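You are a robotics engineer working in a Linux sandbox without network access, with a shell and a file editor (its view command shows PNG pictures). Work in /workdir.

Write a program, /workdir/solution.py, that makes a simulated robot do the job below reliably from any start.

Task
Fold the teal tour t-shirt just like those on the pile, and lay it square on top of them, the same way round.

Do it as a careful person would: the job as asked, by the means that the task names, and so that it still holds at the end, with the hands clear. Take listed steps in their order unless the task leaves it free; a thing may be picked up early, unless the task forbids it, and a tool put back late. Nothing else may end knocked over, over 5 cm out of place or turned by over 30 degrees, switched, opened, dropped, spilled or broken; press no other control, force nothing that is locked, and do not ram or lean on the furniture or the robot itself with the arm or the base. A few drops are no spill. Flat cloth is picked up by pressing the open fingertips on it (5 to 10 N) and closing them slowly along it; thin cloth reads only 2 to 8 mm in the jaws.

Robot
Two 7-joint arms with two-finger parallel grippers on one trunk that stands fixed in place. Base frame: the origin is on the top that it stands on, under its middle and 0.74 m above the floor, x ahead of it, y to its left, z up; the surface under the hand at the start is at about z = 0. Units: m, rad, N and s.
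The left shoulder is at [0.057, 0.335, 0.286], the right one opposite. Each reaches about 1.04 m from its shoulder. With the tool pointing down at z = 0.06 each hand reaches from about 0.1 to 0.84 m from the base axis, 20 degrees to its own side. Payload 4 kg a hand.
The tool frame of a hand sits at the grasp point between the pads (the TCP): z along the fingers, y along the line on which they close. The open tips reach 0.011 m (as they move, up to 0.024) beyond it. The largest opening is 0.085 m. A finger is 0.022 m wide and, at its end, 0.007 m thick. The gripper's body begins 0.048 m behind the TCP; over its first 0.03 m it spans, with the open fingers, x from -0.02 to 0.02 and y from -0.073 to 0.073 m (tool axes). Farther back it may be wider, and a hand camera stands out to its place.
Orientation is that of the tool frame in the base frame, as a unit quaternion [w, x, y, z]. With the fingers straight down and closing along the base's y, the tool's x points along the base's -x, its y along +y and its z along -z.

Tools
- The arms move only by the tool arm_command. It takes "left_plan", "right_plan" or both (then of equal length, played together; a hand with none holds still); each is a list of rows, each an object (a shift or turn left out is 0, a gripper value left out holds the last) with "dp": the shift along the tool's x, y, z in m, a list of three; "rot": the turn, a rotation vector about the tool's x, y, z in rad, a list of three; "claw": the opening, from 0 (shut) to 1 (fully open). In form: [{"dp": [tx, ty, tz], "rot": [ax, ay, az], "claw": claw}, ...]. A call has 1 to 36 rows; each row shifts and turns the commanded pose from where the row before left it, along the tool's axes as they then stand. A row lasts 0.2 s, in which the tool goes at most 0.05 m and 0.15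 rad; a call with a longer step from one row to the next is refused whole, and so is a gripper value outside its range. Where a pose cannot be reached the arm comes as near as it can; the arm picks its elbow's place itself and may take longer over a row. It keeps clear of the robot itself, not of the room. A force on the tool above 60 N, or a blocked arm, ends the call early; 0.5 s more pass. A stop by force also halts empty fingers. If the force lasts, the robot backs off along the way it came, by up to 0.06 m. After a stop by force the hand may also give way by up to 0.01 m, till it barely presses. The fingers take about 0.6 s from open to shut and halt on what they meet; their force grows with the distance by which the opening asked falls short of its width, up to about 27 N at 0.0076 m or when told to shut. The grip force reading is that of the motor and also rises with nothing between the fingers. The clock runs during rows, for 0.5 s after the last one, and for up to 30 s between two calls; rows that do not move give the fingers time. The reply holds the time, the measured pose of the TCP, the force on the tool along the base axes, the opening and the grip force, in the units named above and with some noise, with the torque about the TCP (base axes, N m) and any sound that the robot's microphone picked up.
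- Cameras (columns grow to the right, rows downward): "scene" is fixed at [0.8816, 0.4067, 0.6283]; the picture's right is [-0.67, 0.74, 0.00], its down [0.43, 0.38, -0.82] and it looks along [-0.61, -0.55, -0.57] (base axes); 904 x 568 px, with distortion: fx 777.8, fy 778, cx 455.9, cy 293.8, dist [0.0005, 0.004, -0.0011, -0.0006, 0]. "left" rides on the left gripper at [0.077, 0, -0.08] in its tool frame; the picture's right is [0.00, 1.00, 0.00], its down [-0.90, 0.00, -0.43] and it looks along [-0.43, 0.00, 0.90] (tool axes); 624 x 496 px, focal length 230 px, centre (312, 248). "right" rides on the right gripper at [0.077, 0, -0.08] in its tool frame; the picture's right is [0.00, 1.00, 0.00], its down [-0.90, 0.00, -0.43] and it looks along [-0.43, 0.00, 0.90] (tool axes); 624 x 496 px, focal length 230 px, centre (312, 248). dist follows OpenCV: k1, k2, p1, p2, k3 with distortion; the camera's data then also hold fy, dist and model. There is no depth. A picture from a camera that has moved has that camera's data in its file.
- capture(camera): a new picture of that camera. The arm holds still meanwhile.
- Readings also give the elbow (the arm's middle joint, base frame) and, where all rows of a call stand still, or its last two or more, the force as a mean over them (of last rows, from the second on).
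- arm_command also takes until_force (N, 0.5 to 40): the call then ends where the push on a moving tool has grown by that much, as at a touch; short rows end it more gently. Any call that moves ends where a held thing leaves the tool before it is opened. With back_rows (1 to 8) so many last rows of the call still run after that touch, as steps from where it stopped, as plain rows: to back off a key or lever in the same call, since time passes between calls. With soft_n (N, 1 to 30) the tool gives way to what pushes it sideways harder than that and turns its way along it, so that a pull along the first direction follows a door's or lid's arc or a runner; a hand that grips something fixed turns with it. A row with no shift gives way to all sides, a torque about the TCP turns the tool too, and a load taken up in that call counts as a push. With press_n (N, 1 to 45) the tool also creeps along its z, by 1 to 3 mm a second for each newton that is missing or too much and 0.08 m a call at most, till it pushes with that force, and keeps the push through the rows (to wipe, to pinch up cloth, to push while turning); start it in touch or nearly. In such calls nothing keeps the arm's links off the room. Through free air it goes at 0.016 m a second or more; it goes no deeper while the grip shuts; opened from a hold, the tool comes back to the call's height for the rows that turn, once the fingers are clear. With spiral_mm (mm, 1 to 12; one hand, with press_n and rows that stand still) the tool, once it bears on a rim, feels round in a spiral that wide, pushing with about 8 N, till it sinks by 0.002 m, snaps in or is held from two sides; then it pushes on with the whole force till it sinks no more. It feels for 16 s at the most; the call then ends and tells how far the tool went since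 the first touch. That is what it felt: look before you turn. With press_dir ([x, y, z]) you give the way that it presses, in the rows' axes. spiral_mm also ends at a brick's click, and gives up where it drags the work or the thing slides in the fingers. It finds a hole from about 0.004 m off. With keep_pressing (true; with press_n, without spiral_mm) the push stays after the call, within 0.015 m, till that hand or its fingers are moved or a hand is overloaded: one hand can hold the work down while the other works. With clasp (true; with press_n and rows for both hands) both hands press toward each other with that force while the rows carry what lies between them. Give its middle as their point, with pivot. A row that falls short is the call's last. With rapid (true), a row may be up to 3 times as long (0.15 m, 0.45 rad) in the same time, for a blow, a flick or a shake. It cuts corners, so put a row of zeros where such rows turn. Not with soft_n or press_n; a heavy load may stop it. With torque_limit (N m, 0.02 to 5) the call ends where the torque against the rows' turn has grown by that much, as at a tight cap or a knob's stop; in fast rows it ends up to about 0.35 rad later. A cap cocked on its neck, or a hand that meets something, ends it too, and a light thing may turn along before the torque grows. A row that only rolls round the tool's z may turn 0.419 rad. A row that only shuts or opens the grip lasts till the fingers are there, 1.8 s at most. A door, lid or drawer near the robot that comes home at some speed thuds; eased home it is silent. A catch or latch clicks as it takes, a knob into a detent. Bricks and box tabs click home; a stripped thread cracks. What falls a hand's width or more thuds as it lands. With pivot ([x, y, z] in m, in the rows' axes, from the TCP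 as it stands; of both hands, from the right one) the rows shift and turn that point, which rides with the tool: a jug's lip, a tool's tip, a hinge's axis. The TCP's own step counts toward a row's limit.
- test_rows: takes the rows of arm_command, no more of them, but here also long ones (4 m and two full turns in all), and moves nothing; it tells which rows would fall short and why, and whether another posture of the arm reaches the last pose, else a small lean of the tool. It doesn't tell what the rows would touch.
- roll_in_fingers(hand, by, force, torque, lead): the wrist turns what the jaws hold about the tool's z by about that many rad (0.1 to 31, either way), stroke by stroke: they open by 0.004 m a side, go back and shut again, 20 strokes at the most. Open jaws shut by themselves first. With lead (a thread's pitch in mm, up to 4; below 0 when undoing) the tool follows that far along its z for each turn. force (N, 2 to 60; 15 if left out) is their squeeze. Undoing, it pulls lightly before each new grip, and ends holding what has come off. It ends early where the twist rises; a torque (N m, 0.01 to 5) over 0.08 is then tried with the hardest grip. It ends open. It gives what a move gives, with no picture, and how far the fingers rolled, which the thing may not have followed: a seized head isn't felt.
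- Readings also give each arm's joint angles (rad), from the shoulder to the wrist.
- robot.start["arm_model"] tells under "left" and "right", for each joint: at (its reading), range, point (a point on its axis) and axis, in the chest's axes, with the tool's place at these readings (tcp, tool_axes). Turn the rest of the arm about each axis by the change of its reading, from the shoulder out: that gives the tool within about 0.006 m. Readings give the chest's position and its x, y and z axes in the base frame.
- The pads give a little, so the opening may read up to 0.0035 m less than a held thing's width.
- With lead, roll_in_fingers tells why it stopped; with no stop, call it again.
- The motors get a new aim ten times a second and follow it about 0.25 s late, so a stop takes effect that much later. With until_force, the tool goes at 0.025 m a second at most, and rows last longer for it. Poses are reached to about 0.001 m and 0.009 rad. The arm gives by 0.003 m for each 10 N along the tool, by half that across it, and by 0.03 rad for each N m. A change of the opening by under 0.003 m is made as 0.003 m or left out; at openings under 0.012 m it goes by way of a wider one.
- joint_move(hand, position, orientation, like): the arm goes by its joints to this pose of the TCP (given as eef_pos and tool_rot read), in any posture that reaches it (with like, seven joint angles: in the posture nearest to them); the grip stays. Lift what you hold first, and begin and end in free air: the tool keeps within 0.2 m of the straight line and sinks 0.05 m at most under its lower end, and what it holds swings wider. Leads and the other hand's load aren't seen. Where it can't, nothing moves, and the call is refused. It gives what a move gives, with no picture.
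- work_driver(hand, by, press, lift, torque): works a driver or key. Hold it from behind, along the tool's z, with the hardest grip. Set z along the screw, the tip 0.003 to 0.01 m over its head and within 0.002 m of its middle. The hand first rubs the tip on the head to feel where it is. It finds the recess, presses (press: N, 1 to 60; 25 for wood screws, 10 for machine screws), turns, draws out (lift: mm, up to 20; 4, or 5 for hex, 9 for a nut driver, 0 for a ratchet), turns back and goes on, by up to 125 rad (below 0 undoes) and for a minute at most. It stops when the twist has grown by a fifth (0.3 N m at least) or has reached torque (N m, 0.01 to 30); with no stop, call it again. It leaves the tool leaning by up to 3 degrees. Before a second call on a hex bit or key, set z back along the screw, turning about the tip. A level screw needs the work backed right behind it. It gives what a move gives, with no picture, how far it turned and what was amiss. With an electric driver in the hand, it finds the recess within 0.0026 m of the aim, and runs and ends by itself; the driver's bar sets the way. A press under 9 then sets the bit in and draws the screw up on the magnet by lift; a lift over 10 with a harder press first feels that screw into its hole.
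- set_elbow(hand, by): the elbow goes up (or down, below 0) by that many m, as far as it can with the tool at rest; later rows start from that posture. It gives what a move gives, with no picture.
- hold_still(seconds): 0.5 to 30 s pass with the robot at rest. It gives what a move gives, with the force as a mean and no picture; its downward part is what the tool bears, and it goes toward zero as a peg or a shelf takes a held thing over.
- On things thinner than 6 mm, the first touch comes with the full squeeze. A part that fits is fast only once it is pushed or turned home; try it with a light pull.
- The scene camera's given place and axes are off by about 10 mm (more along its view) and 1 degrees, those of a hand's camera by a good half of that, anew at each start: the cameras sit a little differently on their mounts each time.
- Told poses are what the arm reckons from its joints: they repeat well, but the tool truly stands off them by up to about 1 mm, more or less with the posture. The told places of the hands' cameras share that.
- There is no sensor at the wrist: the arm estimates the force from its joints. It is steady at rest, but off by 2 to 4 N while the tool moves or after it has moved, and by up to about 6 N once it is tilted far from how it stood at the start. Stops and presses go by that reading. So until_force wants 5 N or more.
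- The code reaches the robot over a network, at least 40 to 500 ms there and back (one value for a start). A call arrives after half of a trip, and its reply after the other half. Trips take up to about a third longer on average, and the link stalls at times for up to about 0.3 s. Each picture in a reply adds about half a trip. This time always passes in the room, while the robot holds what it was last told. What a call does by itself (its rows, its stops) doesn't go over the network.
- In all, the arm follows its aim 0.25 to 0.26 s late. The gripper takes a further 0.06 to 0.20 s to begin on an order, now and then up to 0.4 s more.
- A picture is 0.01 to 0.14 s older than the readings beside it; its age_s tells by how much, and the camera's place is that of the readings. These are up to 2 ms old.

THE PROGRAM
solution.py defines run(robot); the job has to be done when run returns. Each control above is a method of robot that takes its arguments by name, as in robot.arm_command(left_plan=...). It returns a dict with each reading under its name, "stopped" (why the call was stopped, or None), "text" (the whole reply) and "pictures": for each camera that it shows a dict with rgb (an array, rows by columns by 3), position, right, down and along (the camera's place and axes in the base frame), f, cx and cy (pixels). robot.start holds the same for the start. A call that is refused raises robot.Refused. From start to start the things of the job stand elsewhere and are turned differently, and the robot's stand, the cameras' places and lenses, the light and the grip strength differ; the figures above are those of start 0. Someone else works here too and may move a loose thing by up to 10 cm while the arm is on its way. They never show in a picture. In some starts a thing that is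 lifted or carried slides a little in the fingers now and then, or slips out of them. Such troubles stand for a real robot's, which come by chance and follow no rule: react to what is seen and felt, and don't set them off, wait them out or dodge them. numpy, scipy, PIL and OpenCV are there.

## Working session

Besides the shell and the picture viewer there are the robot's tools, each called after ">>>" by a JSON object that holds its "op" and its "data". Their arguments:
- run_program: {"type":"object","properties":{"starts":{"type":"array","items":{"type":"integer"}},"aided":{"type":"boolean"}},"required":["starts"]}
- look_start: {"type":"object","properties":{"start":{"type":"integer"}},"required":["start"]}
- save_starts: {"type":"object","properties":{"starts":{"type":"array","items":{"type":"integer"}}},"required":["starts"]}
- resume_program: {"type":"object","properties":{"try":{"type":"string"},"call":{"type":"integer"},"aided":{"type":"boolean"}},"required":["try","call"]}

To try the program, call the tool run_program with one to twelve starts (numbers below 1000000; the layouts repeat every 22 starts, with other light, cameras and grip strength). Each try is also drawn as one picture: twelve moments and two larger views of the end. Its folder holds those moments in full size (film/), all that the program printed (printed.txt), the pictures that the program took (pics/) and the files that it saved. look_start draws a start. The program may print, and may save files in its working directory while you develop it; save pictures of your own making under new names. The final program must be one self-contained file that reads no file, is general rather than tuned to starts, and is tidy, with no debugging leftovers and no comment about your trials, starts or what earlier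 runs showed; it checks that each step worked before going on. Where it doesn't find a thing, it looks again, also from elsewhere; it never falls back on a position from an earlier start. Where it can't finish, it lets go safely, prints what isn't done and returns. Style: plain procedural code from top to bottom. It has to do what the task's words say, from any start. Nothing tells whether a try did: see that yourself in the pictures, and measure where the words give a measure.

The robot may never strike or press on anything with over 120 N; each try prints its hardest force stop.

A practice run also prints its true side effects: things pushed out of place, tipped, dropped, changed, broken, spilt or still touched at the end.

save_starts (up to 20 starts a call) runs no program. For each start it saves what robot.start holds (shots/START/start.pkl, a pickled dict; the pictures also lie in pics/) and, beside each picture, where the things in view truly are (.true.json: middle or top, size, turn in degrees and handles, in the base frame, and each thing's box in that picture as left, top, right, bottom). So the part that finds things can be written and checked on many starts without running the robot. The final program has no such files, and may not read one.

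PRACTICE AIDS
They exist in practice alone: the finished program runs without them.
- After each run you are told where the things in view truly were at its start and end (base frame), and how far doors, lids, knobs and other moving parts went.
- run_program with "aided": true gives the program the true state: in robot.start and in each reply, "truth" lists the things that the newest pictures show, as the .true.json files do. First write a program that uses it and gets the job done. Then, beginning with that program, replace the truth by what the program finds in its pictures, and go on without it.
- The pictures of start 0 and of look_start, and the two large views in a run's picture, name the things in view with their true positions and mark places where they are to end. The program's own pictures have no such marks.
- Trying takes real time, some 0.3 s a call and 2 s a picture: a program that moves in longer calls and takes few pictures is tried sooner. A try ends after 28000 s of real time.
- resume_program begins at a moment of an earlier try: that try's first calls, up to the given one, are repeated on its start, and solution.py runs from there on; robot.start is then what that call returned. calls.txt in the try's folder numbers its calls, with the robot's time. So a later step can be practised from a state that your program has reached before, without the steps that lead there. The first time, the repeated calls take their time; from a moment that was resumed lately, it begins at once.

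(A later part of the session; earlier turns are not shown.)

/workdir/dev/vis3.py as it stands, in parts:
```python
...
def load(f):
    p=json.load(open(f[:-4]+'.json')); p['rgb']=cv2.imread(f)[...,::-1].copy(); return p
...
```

View /workdir/pics/t0.png

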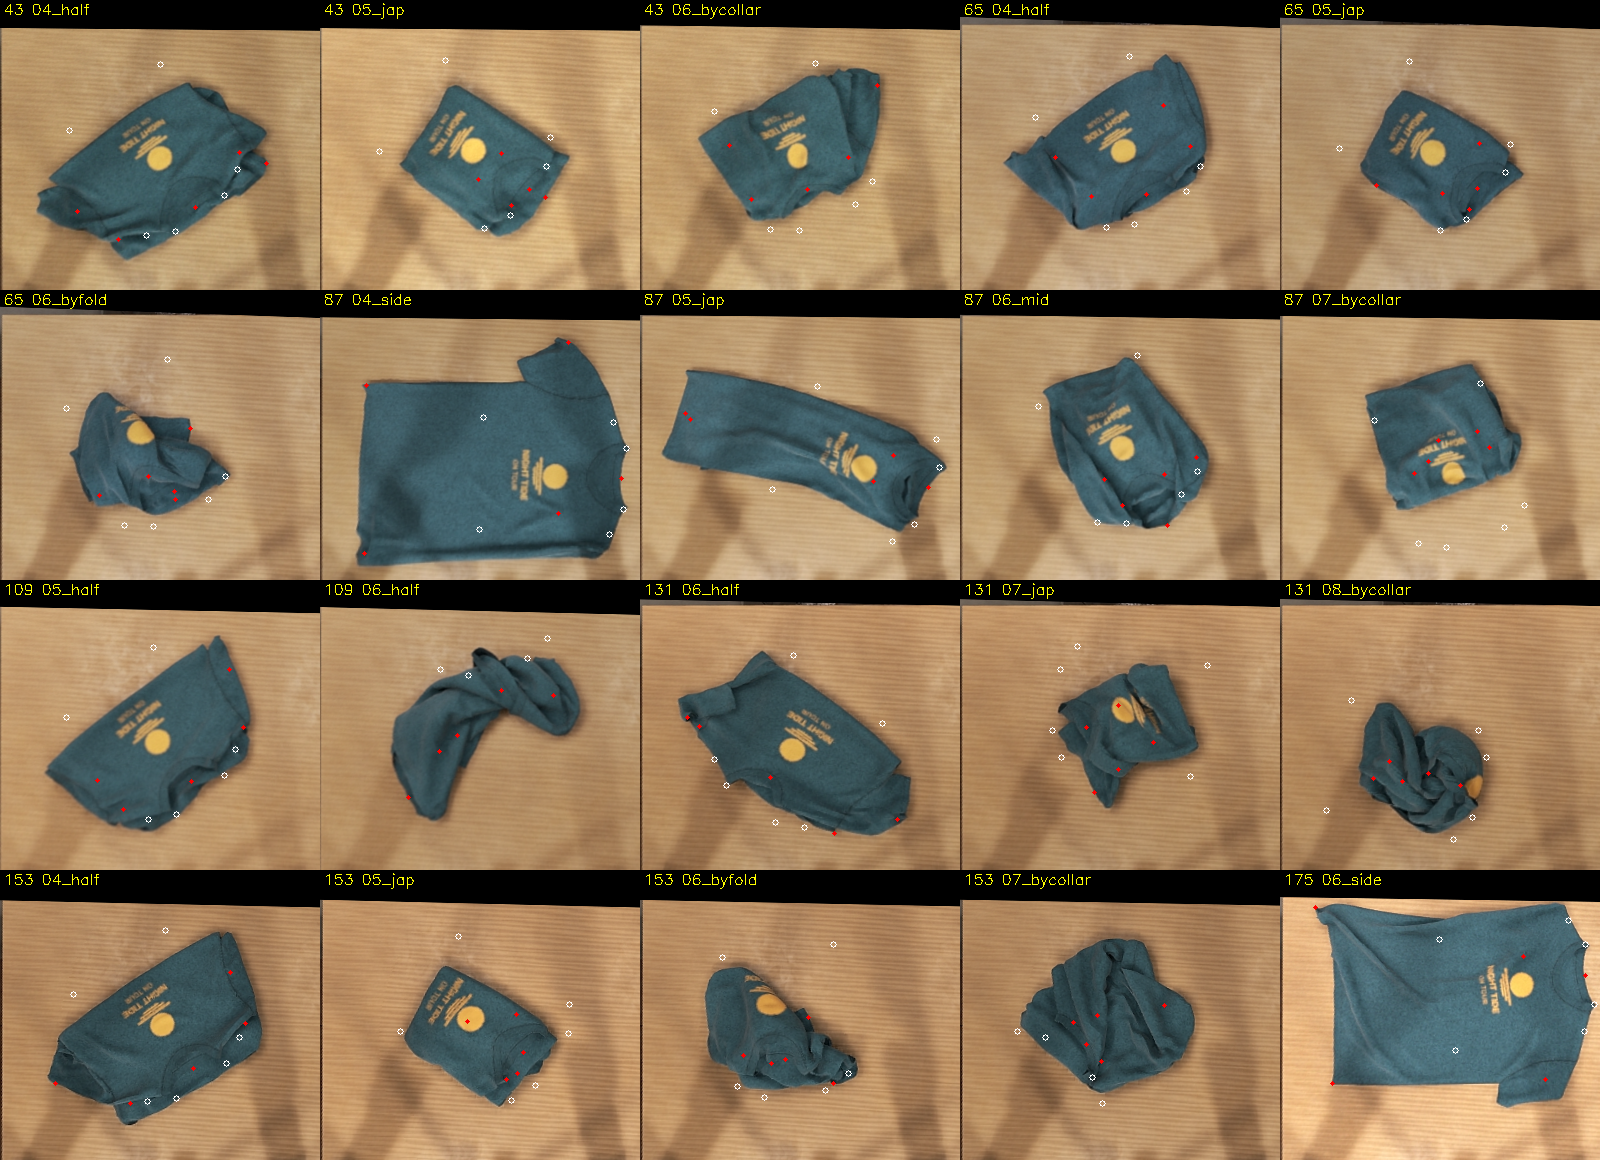

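View /workdir/pics/t1.png

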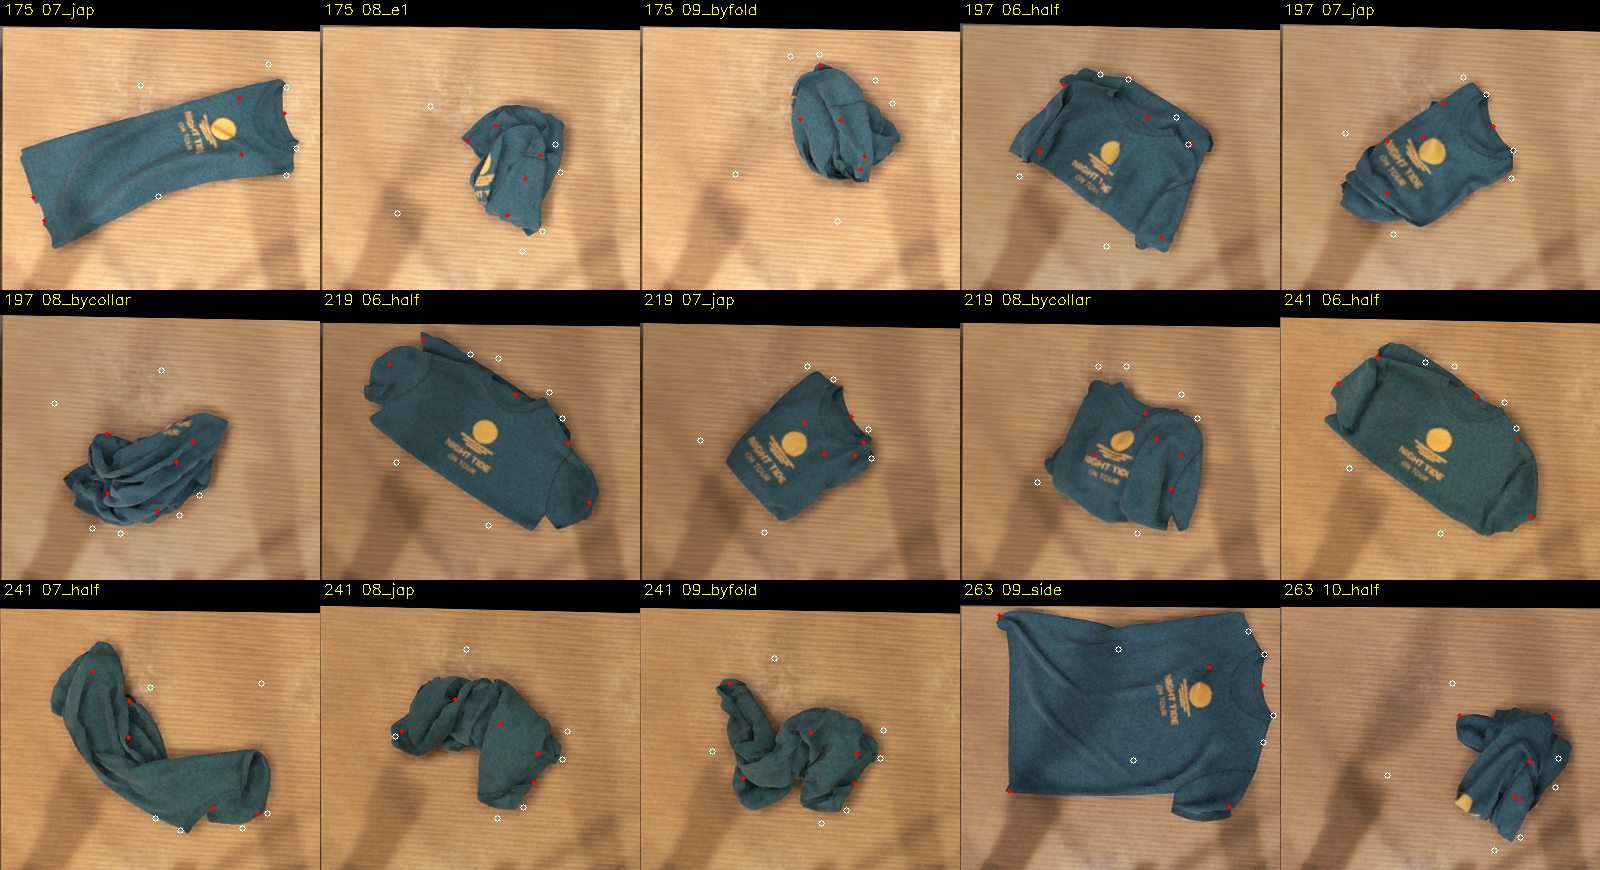

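```bash
cd /workdir; for k in 43 65 87 175 263; do echo == $k; grep -vE "^     (Q|L|T)" runs/014_start$k/log.txt | grep -E "^(over|pinch|hoist|carry|lay|stretch|open|  FRAME|     WIDTH|  PINCH|     ERR)" | awk '/FRAME/{p=1} p' | sed 's/wall [0-9]* //' | cut -c1-150 | tail -32; done; ls runs/014_start43/pics | tr '\n' ' '
```

```text
== 43
  FRAME diag rms 0.0024 [0.444, -0.343, 0.849, 0.465, 0.511, 0.903] print ([0.452, -0.335], np.float64(0.907)) u -0.242 0.360 v -0.005 0.657 truth [[0
over/3 t 155.7  | l [0.359, -0.175, 0.01] F[1, -1, 1] g0.0405 | r [0.624, -0.399, 0.011] F[0, 0, 2] g0.0405
pinch/10 t 159.0  | l [0.36, -0.174, 0.002] F[1, -1, 3] g0.0032 | r [0.626, -0.399, 0.005] F[1, 0, 6] g0.0071
hoist/12 t 162.6  | l [0.5, -0.027, 0.678] F[-3, -2, 0] g0.0032 | r [0.747, -0.241, 0.676] F[1, -1, 0] g0.0048
stretch/3 t 165.1 stopped in row 3 (left hand): the force on the tool changed by as much | l [0.477, -0.008, 0.677] F[0, -4, 0] g0.0032 | r [0.769, -0
     WIDTH 0.383
carry/14 t 168.7  | l [0.235, 0.072, 0.618] F[3, -3, 0] g0.0032 | r [0.451, -0.237, 0.618] F[0, 0, 2] g0.0044
lay/22 t 175.2  | l [0.266, 0.097, 0.014] F[3, -2, 3] g0.0032 | r [0.484, -0.21, 0.013] F[1, 4, 4] g0.0044
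open/5 t 177.8  | l [0.249, 0.086, 0.063] F[2, 1, 1] g0.0399 | r [0.468, -0.221, 0.062] F[0, 1, 2] g0.0405
  FRAME half rms 0.0047 [0.323, -0.16, 0.561, 0.148, 0.437, 0.849] print ([0.315, -0.101], np.float64(0.63)) u -0.253 0.317 v -0.022 0.303 truth [[-0.
over/3 t 197.3  | l [0.459, 0.177, 0.012] F[1, 0, 2] g0.0396 | r [0.273, 0.041, 0.013] F[0, 2, 2] g0.0399
pinch/10 t 200.0  | l [0.462, 0.178, 0.004] F[0, -3, 7] g0.0024 | r [0.274, 0.043, 0.006] F[1, -1, 9] g0.0065
hoist/9 t 203.4  | l [0.611, -0.024, 0.527] F[0, -1, 2] g0.0024 | r [0.424, -0.161, 0.525] F[0, 1, -1] g0.0060
carry/14 t 207.0  | l [0.464, 0.139, 0.522] F[1, -1, 2] g0.0024 | r [0.331, -0.051, 0.524] F[0, 0, -1] g0.0060
lay/19 t 213.4  | l [0.426, 0.167, 0.017] F[1, -2, 2] g0.0024 | r [0.29, -0.024, 0.017] F[1, 0, 2] g0.0053
open/5 t 215.2  | l [0.408, 0.178, 0.066] F[1, -2, 1] g0.0405 | r [0.273, -0.012, 0.066] F[0, 1, 2] g0.0405
  FRAME jap rms 0.0066 [0.377, -0.196, 1.012, 0.511, 1.511, 0.994] print ([0.371, -0.123], np.float64(0.941)) u -0.127 0.147 v -0.045 0.296 truth [[-0
over/3 t 233.7  | l [0.312, -0.018, 0.015] F[2, -1, 2] g0.0405 | r [0.488, -0.148, 0.016] F[1, 2, 2] g0.0408
pinch/10 t 236.5  | l [0.313, -0.019, 0.009] F[1, 0, 8] g0.0041 | r [0.491, -0.148, 0.008] F[2, 0, 7] g0.0053
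hoist/6 t 239.1  | l [0.419, 0.128, 0.357] F[0, 0, 0] g0.0041 | r [0.596, -0.001, 0.358] F[1, 0, 0] g0.0024
carry/14 t 242.7  | l [0.625, 0.175, 0.335] F[-1, -2, 1] g0.0036 | r [0.699, -0.03, 0.334] F[0, -2, 0] g0.0024
lay/13 t 247.5  | l [0.32, 0.065, 0.019] F[2, -1, 2] g0.0036 | r [0.395, -0.137, 0.019] F[1, 1, 1] g0.0024
open/5 t 249.4  | l [0.301, 0.058, 0.07] F[0, -2, 2] g0.0408 | r [0.376, -0.144, 0.069] F[1, 0, 0] g0.0405
  FRAME bycollar rms 0.0049 [0.334, -0.044, 0.44, 0.546, 0.495, 0.988] print ([0.305, -0.07], np.float64(0.446)) u -0.269 0.196 v 0.039 0.330 truth [[
== 65
  FRAME diag rms 0.0019 [0.352, -0.253, 0.614, 0.425, 0.478, 0.914] print ([0.355, -0.253], np.float64(0.635)) u -0.350 0.365 v 0.000 0.618 truth [[0.
over/3 t 154.6  | l [0.311, -0.112, 0.01] F[0, -1, 0] g0.0397 | r [0.471, -0.335, 0.011] F[0, 0, 2] g0.0405
pinch/10 t 157.4  | l [0.312, -0.114, 0.003] F[1, -1, 4] g0.0024 | r [0.474, -0.333, 0.003] F[0, 1, 6] g0.0032
hoist/12 t 161.3  | l [0.481, -0.001, 0.677] F[0, 0, -1] g0.0024 | r [0.628, -0.209, 0.678] F[-1, -2, 3] g0.0032
stretch/3 t 163.7 stopped in row 3 (right hand): the force on the tool changed by as muc | l [0.465, 0.022, 0.676] F[2, -2, 0] g0.0024 | r [0.645, -0.
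     WIDTH 0.309
carry/14 t 167.2  | l [0.291, 0.066, 0.641] F[2, -2, 0] g0.0024 | r [0.465, -0.182, 0.64] F[0, -1, 1] g0.0032
lay/23 t 173.8  | l [0.291, 0.064, 0.013] F[4, -1, 2] g0.0024 | r [0.461, -0.18, 0.014] F[0, 1, 5] g0.0032
open/5 t 175.5  | l [0.274, 0.053, 0.063] F[0, -2, -1] g0.0405 | r [0.444, -0.192, 0.063] F[0, -1, 0] g0.0405
  FRAME half rms 0.0062 [0.35, -0.135, 0.519, 0.289, 0.735, 0.703] print ([0.329, -0.103], np.float64(0.577)) u -0.239 0.251 v 0.013 0.319 truth [[-0.
over/3 t 195.1  | l [0.492, 0.171, 0.012] F[0, -2, 1] g0.0408 | r [0.294, 0.041, 0.013] F[-1, 0, 2] g0.0397
pinch/10 t 197.9  | l [0.494, 0.171, 0.007] F[-1, -1, 6] g0.0084 | r [0.296, 0.042, 0.007] F[1, 0, 10] g0.0081
hoist/9 t 201.6  | l [0.631, -0.037, 0.528] F[0, 0, -2] g0.0067 | r [0.435, -0.167, 0.525] F[0, -1, 0] g0.0067
carry/14 t 205.3  | l [0.531, 0.095, 0.443] F[1, -3, -1] g0.0065 | r [0.396, -0.098, 0.443] F[0, -2, 2] g0.0067
lay/17 t 210.7  | l [0.425, 0.166, 0.017] F[2, -2, 3] g0.0067 | r [0.291, -0.024, 0.017] F[1, -2, 3] g0.0043
open/5 t 212.6  | l [0.407, 0.179, 0.066] F[1, -2, -1] g0.0397 | r [0.275, -0.012, 0.067] F[1, -1, -1] g0.0405
  FRAME jap rms 0.0056 [0.349, -0.157, 0.719, 0.54, 1.452, 0.995] print ([0.359, -0.116], np.float64(0.887)) u -0.126 0.148 v -0.038 0.313 truth [[0.0
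over/3 t 231.4  | l [0.456, 0.179, 0.016] F[1, -2, 0] g0.0405 | r [0.626, 0.038, 0.017] F[-1, 0, 2] g0.0405
pinch/10 t 234.1  | l [0.456, 0.177, 0.007] F[0, -2, 2] g0.0019 | r [0.627, 0.039, 0.007] F[1, -1, 0] g0.0000
over/5 t 235.9  | l [0.456, 0.178, 0.015] F[1, -1, 0] g0.0505 | r [0.627, 0.038, 0.015] F[-1, -1, 1] g0.0508
pinch/7 t 243.2  | l [0.456, 0.178, 0.006] F[0, 0, 1] g0.0049 | r [0.627, 0.039, 0.005] F[0, -1, 1] g0.0000
over/7 t 245.4  | l [0.456, 0.178, 0.006] F[0, 0, 1] g0.0049 | r [0.627, 0.038, 0.015] F[0, 0, 2] g0.0497
pinch/7 t 248.1  | l [0.456, 0.178, 0.006] F[0, 0, 1] g0.0049 | r [0.627, 0.04, 0.004] F[1, -2, 1] g0.0000
  PINCH FAILED
hoist/6 t 250.4  | l [0.329, 0.023, 0.349] F[1, 0, -2] g0.0019 | r [0.5, -0.115, 0.35] F[0, 0, 1] g0.0000
carry/14 t 253.9  | l [0.297, 0.057, 0.314] F[1, -1, 0] g0.0019 | r [0.371, -0.148, 0.314] F[2, -1, 1] g0.0000
lay/12 t 259.0  | l [0.581, 0.16, 0.02] F[0, 0, 0] g0.0019 | r [0.657, -0.046, 0.021] F[0, 0, 0] g0.0000
open/5 t 261.0  | l [0.601, 0.168, 0.07] F[0, -2, 0] g0.0400 | r [0.675, -0.04, 0.07] F[0, -2, 0] g0.0400
  FRAME byfold rms 0.0098 [0.291, -0.054, 0.459, 0.8, 0.333, 0.396] print None u -0.151 0.190 v 0.014 0.353 truth [[-0.003, 0.035], [0.032, 0.119], [0
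== 87
carry/14 t 155.3  | l [0.741, 0.299, 0.54] F[0, -3, -2] g0.0047 | r [0.738, -0.298, 0.541] F[-1, 4, 0] g0.0032
lay/20 t 160.0  | l [0.21, 0.295, 0.013] F[0, -5, 2] g0.0043 | r [0.211, -0.304, 0.013] F[0, 3, 0] g0.0029
open/5 t 161.6  | l [0.189, 0.296, 0.063] F[0, 0, -2] g0.0403 | r [0.19, -0.305, 0.063] F[0, -1, -1] g0.0400
  FRAME side rms 0.0023 [0.378, -0.369, 1.54, 0.44, 0.415, 0.94] print ([0.374, -0.359], np.float64(1.523)) u -0.343 0.241 v -0.001 0.665 truth [[-0.2
over/3 t 186.8  | l [0.255, 0.285, 0.015] F[-1, -1, 1] g0.0400 | r [0.237, -0.31, 0.016] F[0, -1, 0] g0.0396
pinch/10 t 189.5  | l [0.257, 0.285, 0.005] F[0, 0, 1] g0.0022 | r [0.239, -0.311, 0.006] F[-1, -2, 0] g0.0000
over/5 t 191.1  | l [0.256, 0.285, 0.005] F[0, 0, 1] g0.0022 | r [0.236, -0.311, 0.015] F[-1, -1, 0] g0.0504
pinch/7 t 198.9  | l [0.256, 0.285, 0.005] F[0, 0, 1] g0.0022 | r [0.239, -0.31, 0.005] F[1, 0, 1] g0.0022
hoist/9 t 202.4  | l [0.506, 0.274, 0.529] F[2, 0, -1] g0.0022 | r [0.489, -0.322, 0.529] F[-1, 1, -1] g0.0022
carry/14 t 205.8  | l [0.48, 0.308, 0.523] F[1, 0, -2] g0.0022 | r [0.296, -0.26, 0.522] F[0, -1, -1] g0.0022
lay/19 t 211.2  | l [0.432, 0.324, 0.014] F[0, -2, -1] g0.0022 | r [0.249, -0.242, 0.014] F[1, -1, -1] g0.0022
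open/5 t 212.9  | l [0.414, 0.33, 0.065] F[0, 0, 0] g0.0400 | r [0.23, -0.236, 0.065] F[0, 0, 0] g0.0400
  FRAME jap rms 0.0052 [0.338, -0.33, 1.038, 0.952, 1.358, 1.006] print ([0.334, -0.319], np.float64(1.159)) u -0.129 0.172 v -0.013 0.670 truth [[0.0
over/3 t 234.8  | l [0.375, 0.063, 0.012] F[1, -1, -1] g0.0400 | r [0.586, -0.031, 0.013] F[0, -1, 0] g0.0400
pinch/10 t 238.0  | l [0.376, 0.061, 0.004] F[0, -1, -1] g0.0025 | r [0.585, -0.03, 0.003] F[-1, -1, 3] g0.0032
over/5 t 239.6  | l [0.374, 0.063, 0.01] F[0, -2, 0] g0.0500 | r [0.586, -0.031, 0.011] F[0, -1, 0] g0.0504
pinch/7 t 247.2  | l [0.376, 0.061, 0.003] F[0, -2, 1] g0.0040 | r [0.585, -0.03, 0.003] F[-1, -2, 1] g0.0040
hoist/7 t 249.9  | l [0.297, -0.122, 0.425] F[1, 0, 0] g0.0040 | r [0.504, -0.215, 0.423] F[0, -1, -2] g0.0040
carry/14 t 253.4  | l [0.224, 0.035, 0.39] F[0, -1, -1] g0.0040 | r [0.302, -0.178, 0.39] F[1, -1, -1] g0.0036
lay/14 t 257.7  | l [0.58, 0.164, 0.019] F[-1, -1, 0] g0.0040 | r [0.658, -0.05, 0.019] F[-1, -2, -1] g0.0036
open/5 t 259.5  | l [0.599, 0.171, 0.069] F[1, 0, -1] g0.0400 | r [0.676, -0.043, 0.069] F[0, -1, 0] g0.0396
  FRAME mid rms 0.0075 [0.294, -0.174, 0.818, 0.799, 0.598, 0.577] print ([0.301, -0.086], np.float64(0.476)) u -0.183 0.152 v -0.048 0.385 truth [[-0
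over/3 t 282.7  | l [0.361, 0.069, 0.016] F[0, -2, -1] g0.0400 | r [0.463, -0.127, 0.016] F[0, 0, 1] g0.0403
pinch/10 t 285.9  | l [0.363, 0.069, 0.007] F[-1, 0, 2] g0.0068 | r [0.463, -0.126, 0.011] F[-2, -3, 13] g0.0025
over/5 t 287.5  | l [0.363, 0.069, 0.007] F[-1, 0, 2] g0.0068 | r [0.462, -0.126, 0.01] F[-1, -1, 4] g0.0508
pinch/7 t 295.3  | l [0.363, 0.069, 0.007] F[-1, 0, 2] g0.0068 | r [0.463, -0.126, 0.01] F[-5, -3, 16] g0.0058
hoist/6 t 297.9  | l [0.523, 0.152, 0.357] F[0, -2, -1] g0.0065 | r [0.623, -0.042, 0.352] F[-1, -1, -2] g0.0029
     ERR 0.009 time: 297.9
carry/14 t 301.4  | l [0.554, 0.15, 0.261] F[1, -1, 0] g0.0065 | r [0.63, -0.055, 0.26] F[-1, -1, -1] g0.0029
lay/10 t 304.7  | l [0.319, 0.065, 0.02] F[0, 0, -1] g0.0065 | r [0.393, -0.138, 0.02] F[0, 0, 0] g0.0029
open/5 t 306.3  | l [0.301, 0.058, 0.07] F[0, 0, 1] g0.0403 | r [0.374, -0.145, 0.07] F[-1, -1, 0] g0.0400
  FRAME bycollar rms 0.0139 [0.3, 0.108, -0.36, 1.007, 0.604, 0.035] print ([0.23, -0.091], np.float64(0.342)) u -0.188 0.163 v 0.120 0.422 truth [[-0
== 175
over/3 t 249.1  | l [0.405, 0.246, 0.01] F[0, 0, 0] g0.0400 | r [0.442, -0.349, 0.011] F[1, 1, 2] g0.0407
pinch/10 t 251.6  | l [0.406, 0.246, 0.002] F[-1, 2, 5] g0.0030 | r [0.443, -0.348, 0.002] F[0, 0, 7] g0.0030
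hoist/9 t 255.6  | l [0.654, 0.282, 0.528] F[-1, -1, 0] g0.0030 | r [0.692, -0.311, 0.527] F[0, 2, 1] g0.0030
carry/14 t 259.0  | l [0.297, 0.257, 0.52] F[0, 0, 0] g0.0030 | r [0.48, -0.306, 0.522] F[2, 2, 2] g0.0030
lay/19 t 263.8  | l [0.249, 0.244, 0.014] F[0, 1, 2] g0.0030 | r [0.431, -0.32, 0.014] F[0, 1, 2] g0.0030
open/5 t 265.4  | l [0.229, 0.238, 0.065] F[0, 2, 1] g0.0396 | r [0.413, -0.326, 0.065] F[0, 1, 2] g0.0400
  FRAME jap rms 0.0088 [0.568, -0.327, 1.823, 0.654, 2.885, 0.99] print ([0.554, -0.33], np.float64(1.731)) u -0.099 0.225 v -0.003 0.682 truth [[0.09
over/3 t 282.9  | l [0.647, -0.252, 0.021] F[-1, 1, 1] g0.0403 | r [0.439, -0.285, 0.013] F[1, 2, 3] g0.0396
pinch/10 t 285.5  | l [0.648, -0.251, 0.01] F[0, 0, 2] g0.0000 | r [0.442, -0.285, 0.005] F[2, 0, 6] g0.0022
over/5 t 287.1  | l [0.648, -0.253, 0.019] F[0, 1, 0] g0.0503 | r [0.442, -0.285, 0.005] F[2, 0, 6] g0.0022
pinch/7 t 289.6  | l [0.647, -0.252, 0.01] F[0, 0, 2] g0.0000 | r [0.442, -0.285, 0.005] F[2, 0, 6] g0.0022
over/7 t 291.6  | l [0.648, -0.252, 0.019] F[-1, 1, 1] g0.0503 | r [0.442, -0.285, 0.005] F[2, 0, 6] g0.0022
pinch/7 t 294.3  | l [0.647, -0.251, 0.009] F[0, 0, 2] g0.0000 | r [0.442, -0.285, 0.005] F[2, 0, 6] g0.0022
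  PINCH FAILED
hoist/12 t 298.1  | l [0.608, -0.004, 0.679] F[0, 1, 1] g0.0000 | r [0.403, -0.039, 0.678] F[0, 2, -1] g0.0022
carry/14 t 301.4  | l [0.613, 0.056, 0.623] F[-1, 0, 1] g0.0000 | r [0.543, -0.141, 0.623] F[-1, 2, 0] g0.0019
lay/23 t 307.0  | l [0.598, 0.058, 0.018] F[-1, 1, 1] g0.0000 | r [0.528, -0.137, 0.022] F[-2, 2, 11] g0.0022
open/5 t 308.6  | l [0.617, 0.052, 0.068] F[-1, 1, 1] g0.0400 | r [0.546, -0.145, 0.069] F[1, 1, 1] g0.0403
  FRAME e1 rms 0.0050 [0.344, -0.181, 1.274, 1.589, 0.248, 1.027] print None u -0.211 0.095 v 0.008 0.258 truth [[-0.082, 0.245], [-0.102, 0.061], [0.
over/3 t 325.8  | l [0.282, -0.005, 0.016] F[-1, 1, 1] g0.0403 | r [0.494, -0.07, 0.021] F[1, 1, 8] g0.0400
pinch/10 t 328.3  | l [0.282, -0.006, 0.007] F[-1, 0, 0] g0.0000 | r [0.495, -0.067, 0.013] F[0, 3, 18] g0.0037
over/5 t 329.9  | l [0.282, -0.006, 0.014] F[-2, 0, 1] g0.0503 | r [0.491, -0.075, 0.01] F[1, 0, 11] g0.0511
pinch/7 t 337.5  | l [0.283, -0.006, 0.007] F[0, 0, 0] g0.0000 | r [0.494, -0.072, 0.009] F[-1, -4, 17] g0.0070
over/7 t 339.4  | l [0.283, -0.006, 0.014] F[0, 1, 1] g0.0503 | r [0.494, -0.072, 0.009] F[-1, -4, 17] g0.0070
pinch/7 t 342.1  | l [0.282, -0.006, 0.005] F[0, 0, 0] g0.0000 | r [0.494, -0.072, 0.009] F[-1, -4, 17] g0.0070
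  PINCH FAILED
hoist/6 t 344.1  | l [0.224, -0.197, 0.209] F[0, 1, 0] g0.0000 | r [0.433, -0.262, 0.2] F[1, 2, 0] g0.0044
     ERR 0.009 time: 344.1
carry/14 t 347.6  | l [0.428, 0.105, 0.174] F[-1, 0, 2] g0.0000 | r [0.504, -0.101, 0.175] F[1, 0, 1] g0.0044
lay/7 t 350.0  | l [0.583, 0.161, 0.02] F[-1, 0, 0] g0.0000 | r [0.657, -0.046, 0.019] F[-1, 0, 2] g0.0044
open/5 t 351.6  | l [0.601, 0.167, 0.07] F[-2, 0, 0] g0.0400 | r [0.676, -0.04, 0.069] F[1, 0, 1] g0.0403
  FRAME byfold rms 0.0131 [0.68, -0.12, 2.706, 0.6, 0.673, 0.066] print None u -0.083 0.194 v 0.014 0.266 truth [[-0.051, 0.167], [0.133, 0.184], [0.1
== 263
hoist/9 t 289.2  | l [0.451, 0.311, 0.5] F[-1, -2, 0] g0.0038 | r [0.453, -0.31, 0.5] F[-1, 0, -1] g0.0032
stretch/5 t 293.8  | l [0.451, 0.41, 0.5] F[-1, -6, 1] g0.0038 | r [0.454, -0.409, 0.5] F[-1, 4, 0] g0.0032
     WIDTH 0.818
carry/14 t 297.2  | l [0.73, 0.344, 0.47] F[-2, -5, 0] g0.0038 | r [0.73, -0.467, 0.47] F[-2, 2, -1] g0.0032
lay/17 t 301.3  | l [0.272, 0.346, 0.009] F[0, -4, 2] g0.0038 | r [0.271, -0.466, 0.011] F[1, 2, 1] g0.0032
open/5 t 302.9  | l [0.253, 0.347, 0.059] F[-1, -2, 0] g0.0400 | r [0.252, -0.468, 0.061] F[0, -1, 0] g0.0400
  FRAME diag rms 0.0016 [0.582, -0.284, 2.458, 0.473, 0.464, 0.949] print ([0.585, -0.267], np.float64(2.535)) u -0.368 0.366 v -0.005 0.643 truth [[-
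over/3 t 327.7  | l [0.25, 0.323, 0.015] F[-1, 0, 1] g0.0400 | r [0.638, -0.095, 0.01] F[0, -1, 0] g0.0397
pinch/10 t 330.3  | l [0.25, 0.323, 0.005] F[0, -1, 1] g0.0064 | r [0.639, -0.093, 0.003] F[0, 0, 4] g0.0035
hoist/11 t 334.3  | l [0.17, 0.225, 0.502] F[-2, -2, 0] g0.0032 | r [0.538, -0.17, 0.51] F[0, 0, 0] g0.0032
     ERR 0.101 time: 334.3
stretch/3 t 335.6  | l [0.163, 0.232, 0.501] F[-1, -3, 0] g0.0032 | r [0.55, -0.182, 0.51] F[-1, 1, 0] g0.0032
     WIDTH 0.567
carry/14 t 336.4  | l [0.163, 0.232, 0.501] F[-1, -3, 0] g0.0032 | r [0.549, -0.182, 0.506] F[-1, 1, -1] g0.0032
     ERR 0.344 time: 336.4
lay/28 t 342.7  | l [0.748, 0.279, 0.01] F[0, -2, 1] g0.0032 | r [0.749, -0.281, 0.012] F[-1, 0, 1] g0.0032
open/5 t 344.3  | l [0.768, 0.279, 0.06] F[0, -1, 1] g0.0400 | r [0.769, -0.281, 0.061] F[-1, 0, 0] g0.0403
  FRAME side rms 0.0015 [0.585, -0.376, 1.689, 0.463, 0.436, 0.967] print ([0.587, -0.371], np.float64(1.723)) u -0.269 0.316 v -0.004 0.676 truth [[-
over/3 t 370.0  | l [0.759, -0.288, 0.027] F[-2, -1, 1] g0.0406 | r [0.396, -0.327, 0.011] F[0, 0, 1] g0.0397
pinch/10 t 372.6  | l [0.758, -0.288, 0.015] F[-2, -1, 0] g0.0000 | r [0.399, -0.327, 0.002] F[-1, 1, 6] g0.0035
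over/5 t 374.2  | l [0.76, -0.289, 0.025] F[-3, -3, 0] g0.0496 | r [0.399, -0.327, 0.002] F[-1, 1, 6] g0.0035
pinch/7 t 376.6  | l [0.758, -0.288, 0.014] F[-3, -1, 1] g0.0000 | r [0.399, -0.327, 0.002] F[-1, 1, 6] g0.0035
over/7 t 378.6  | l [0.76, -0.289, 0.025] F[-3, -2, 1] g0.0496 | r [0.399, -0.327, 0.002] F[-1, 1, 6] g0.0035
pinch/7 t 381.0  | l [0.757, -0.288, 0.013] F[-3, -3, -1] g0.0000 | r [0.399, -0.327, 0.002] F[-1, 1, 6] g0.0035
  PINCH FAILED
hoist/12 t 384.6  | l [0.725, -0.089, 0.68] F[-4, -3, -2] g0.0000 | r [0.382, -0.126, 0.678] F[-1, 0, 0] g0.0035
stretch/3 t 386.8  | l [0.765, -0.084, 0.68] F[-5, -4, 0] g0.0000 | r [0.342, -0.13, 0.678] F[0, -1, -2] g0.0035
     WIDTH 0.425
carry/14 t 390.2  | l [0.68, 0.1, 0.619] F[-1, -4, 0] g0.0000 | r [0.442, -0.242, 0.619] F[-1, 1, -1] g0.0035
lay/22 t 395.7  | l [0.662, 0.114, 0.012] F[-2, -2, 0] g0.0000 | r [0.421, -0.225, 0.019] F[-8, 3, 18] g0.0035
open/5 t 397.5  | l [0.678, 0.104, 0.062] F[-2, -2, 0] g0.0400 | r [0.438, -0.239, 0.062] F[-1, 0, -1] g0.0397
  FRAME half rms 0.0055 [0.268, -0.246, 0.959, 1.562, 0.228, 1.04] print None u -0.217 0.089 v 0.009 0.296 truth [[-0.086, 0.3], [-0.093, 0.089], [0.0
000_left.json 000_left.png 000_right.json 000_right.png 000_scene.json 000_scene.png 004_left.json 004_left.png 005_right.json 005_right.png 010_left.json 010_left.png 011_right.json 011_right.png 015_left.json 015_left.png 016_right.json 016_right.png 019_left.json 019_left.png 020_right.json 020_right.png 026_left.json 026_left.png 027_right.json 027_right.png 040_left.json 040_left.png 053_right.json 053_right.png 071_left.json 071_left.png 072_right.json 072_right.png 084_left.json 084_left.png 085_right.json 085_right.png 086_scene.json 086_scene.png 093_left.json 093_left.png 094_right.json 094_right.png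 103_left.json 103_left.png 104_right.json 104_right.png 105_scene.json 105_scene.png 112_left.json 112_left.png 113_right.json 113_right.png 121_left.json 121_left.png 122_right.json 122_right.png 123_scene.json 123_scene.png 130_left.json 130_left.png 131_right.json 131_right.png 
```

View /workdir/runs/014_start87/film.png

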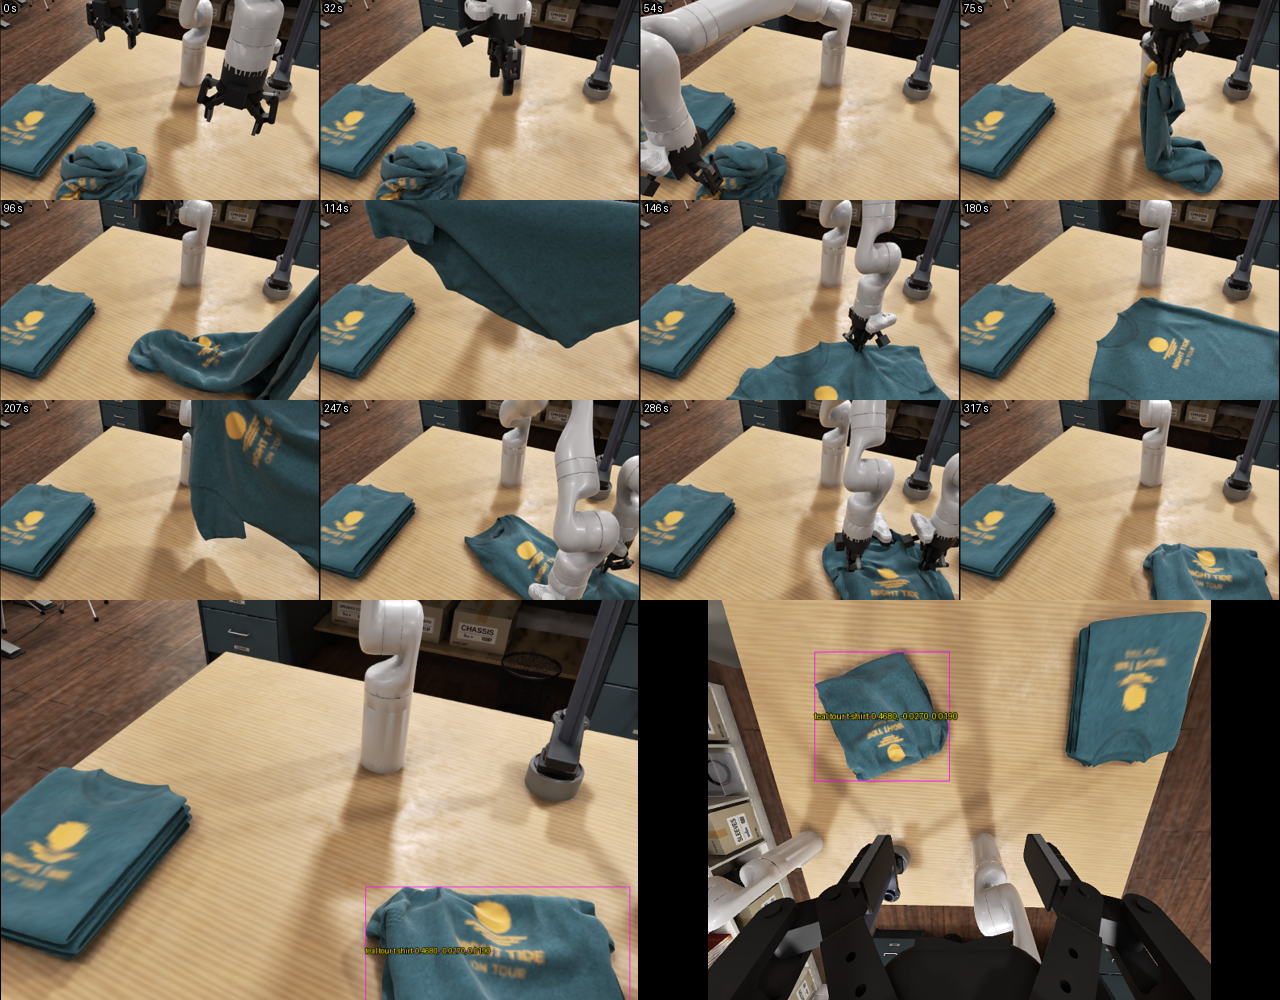

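```bash
cd /workdir; python3 - <<'E'
import cv2,glob,numpy as np,pickle
rows=[]
for k in (43,65,153,219):
    d='runs/014_start%d/'%k; f=sorted(glob.glob(d+'look*_jap.pkl'))[0]; D=pickle.load(open(f,'rb'))
    sc=sorted(glob.glob(d+'pics/*_scene.png'))
    t=[cv2.resize(D['pics'][h]['rgb'][100:330,:,::-1][:,x:x+260],None,fx=1.6,fy=1.6,interpolation=cv2.INTER_CUBIC) for h,x in(('left',240),('right',90))]
    t+=[cv2.resize(cv2.imread(s),(390,368)) for s in sc[1:3]]
    rows.append(np.hstack(t))
cv2.imwrite('pics/s.png',np.vstack(rows))
E
```

```text
(no output)
```

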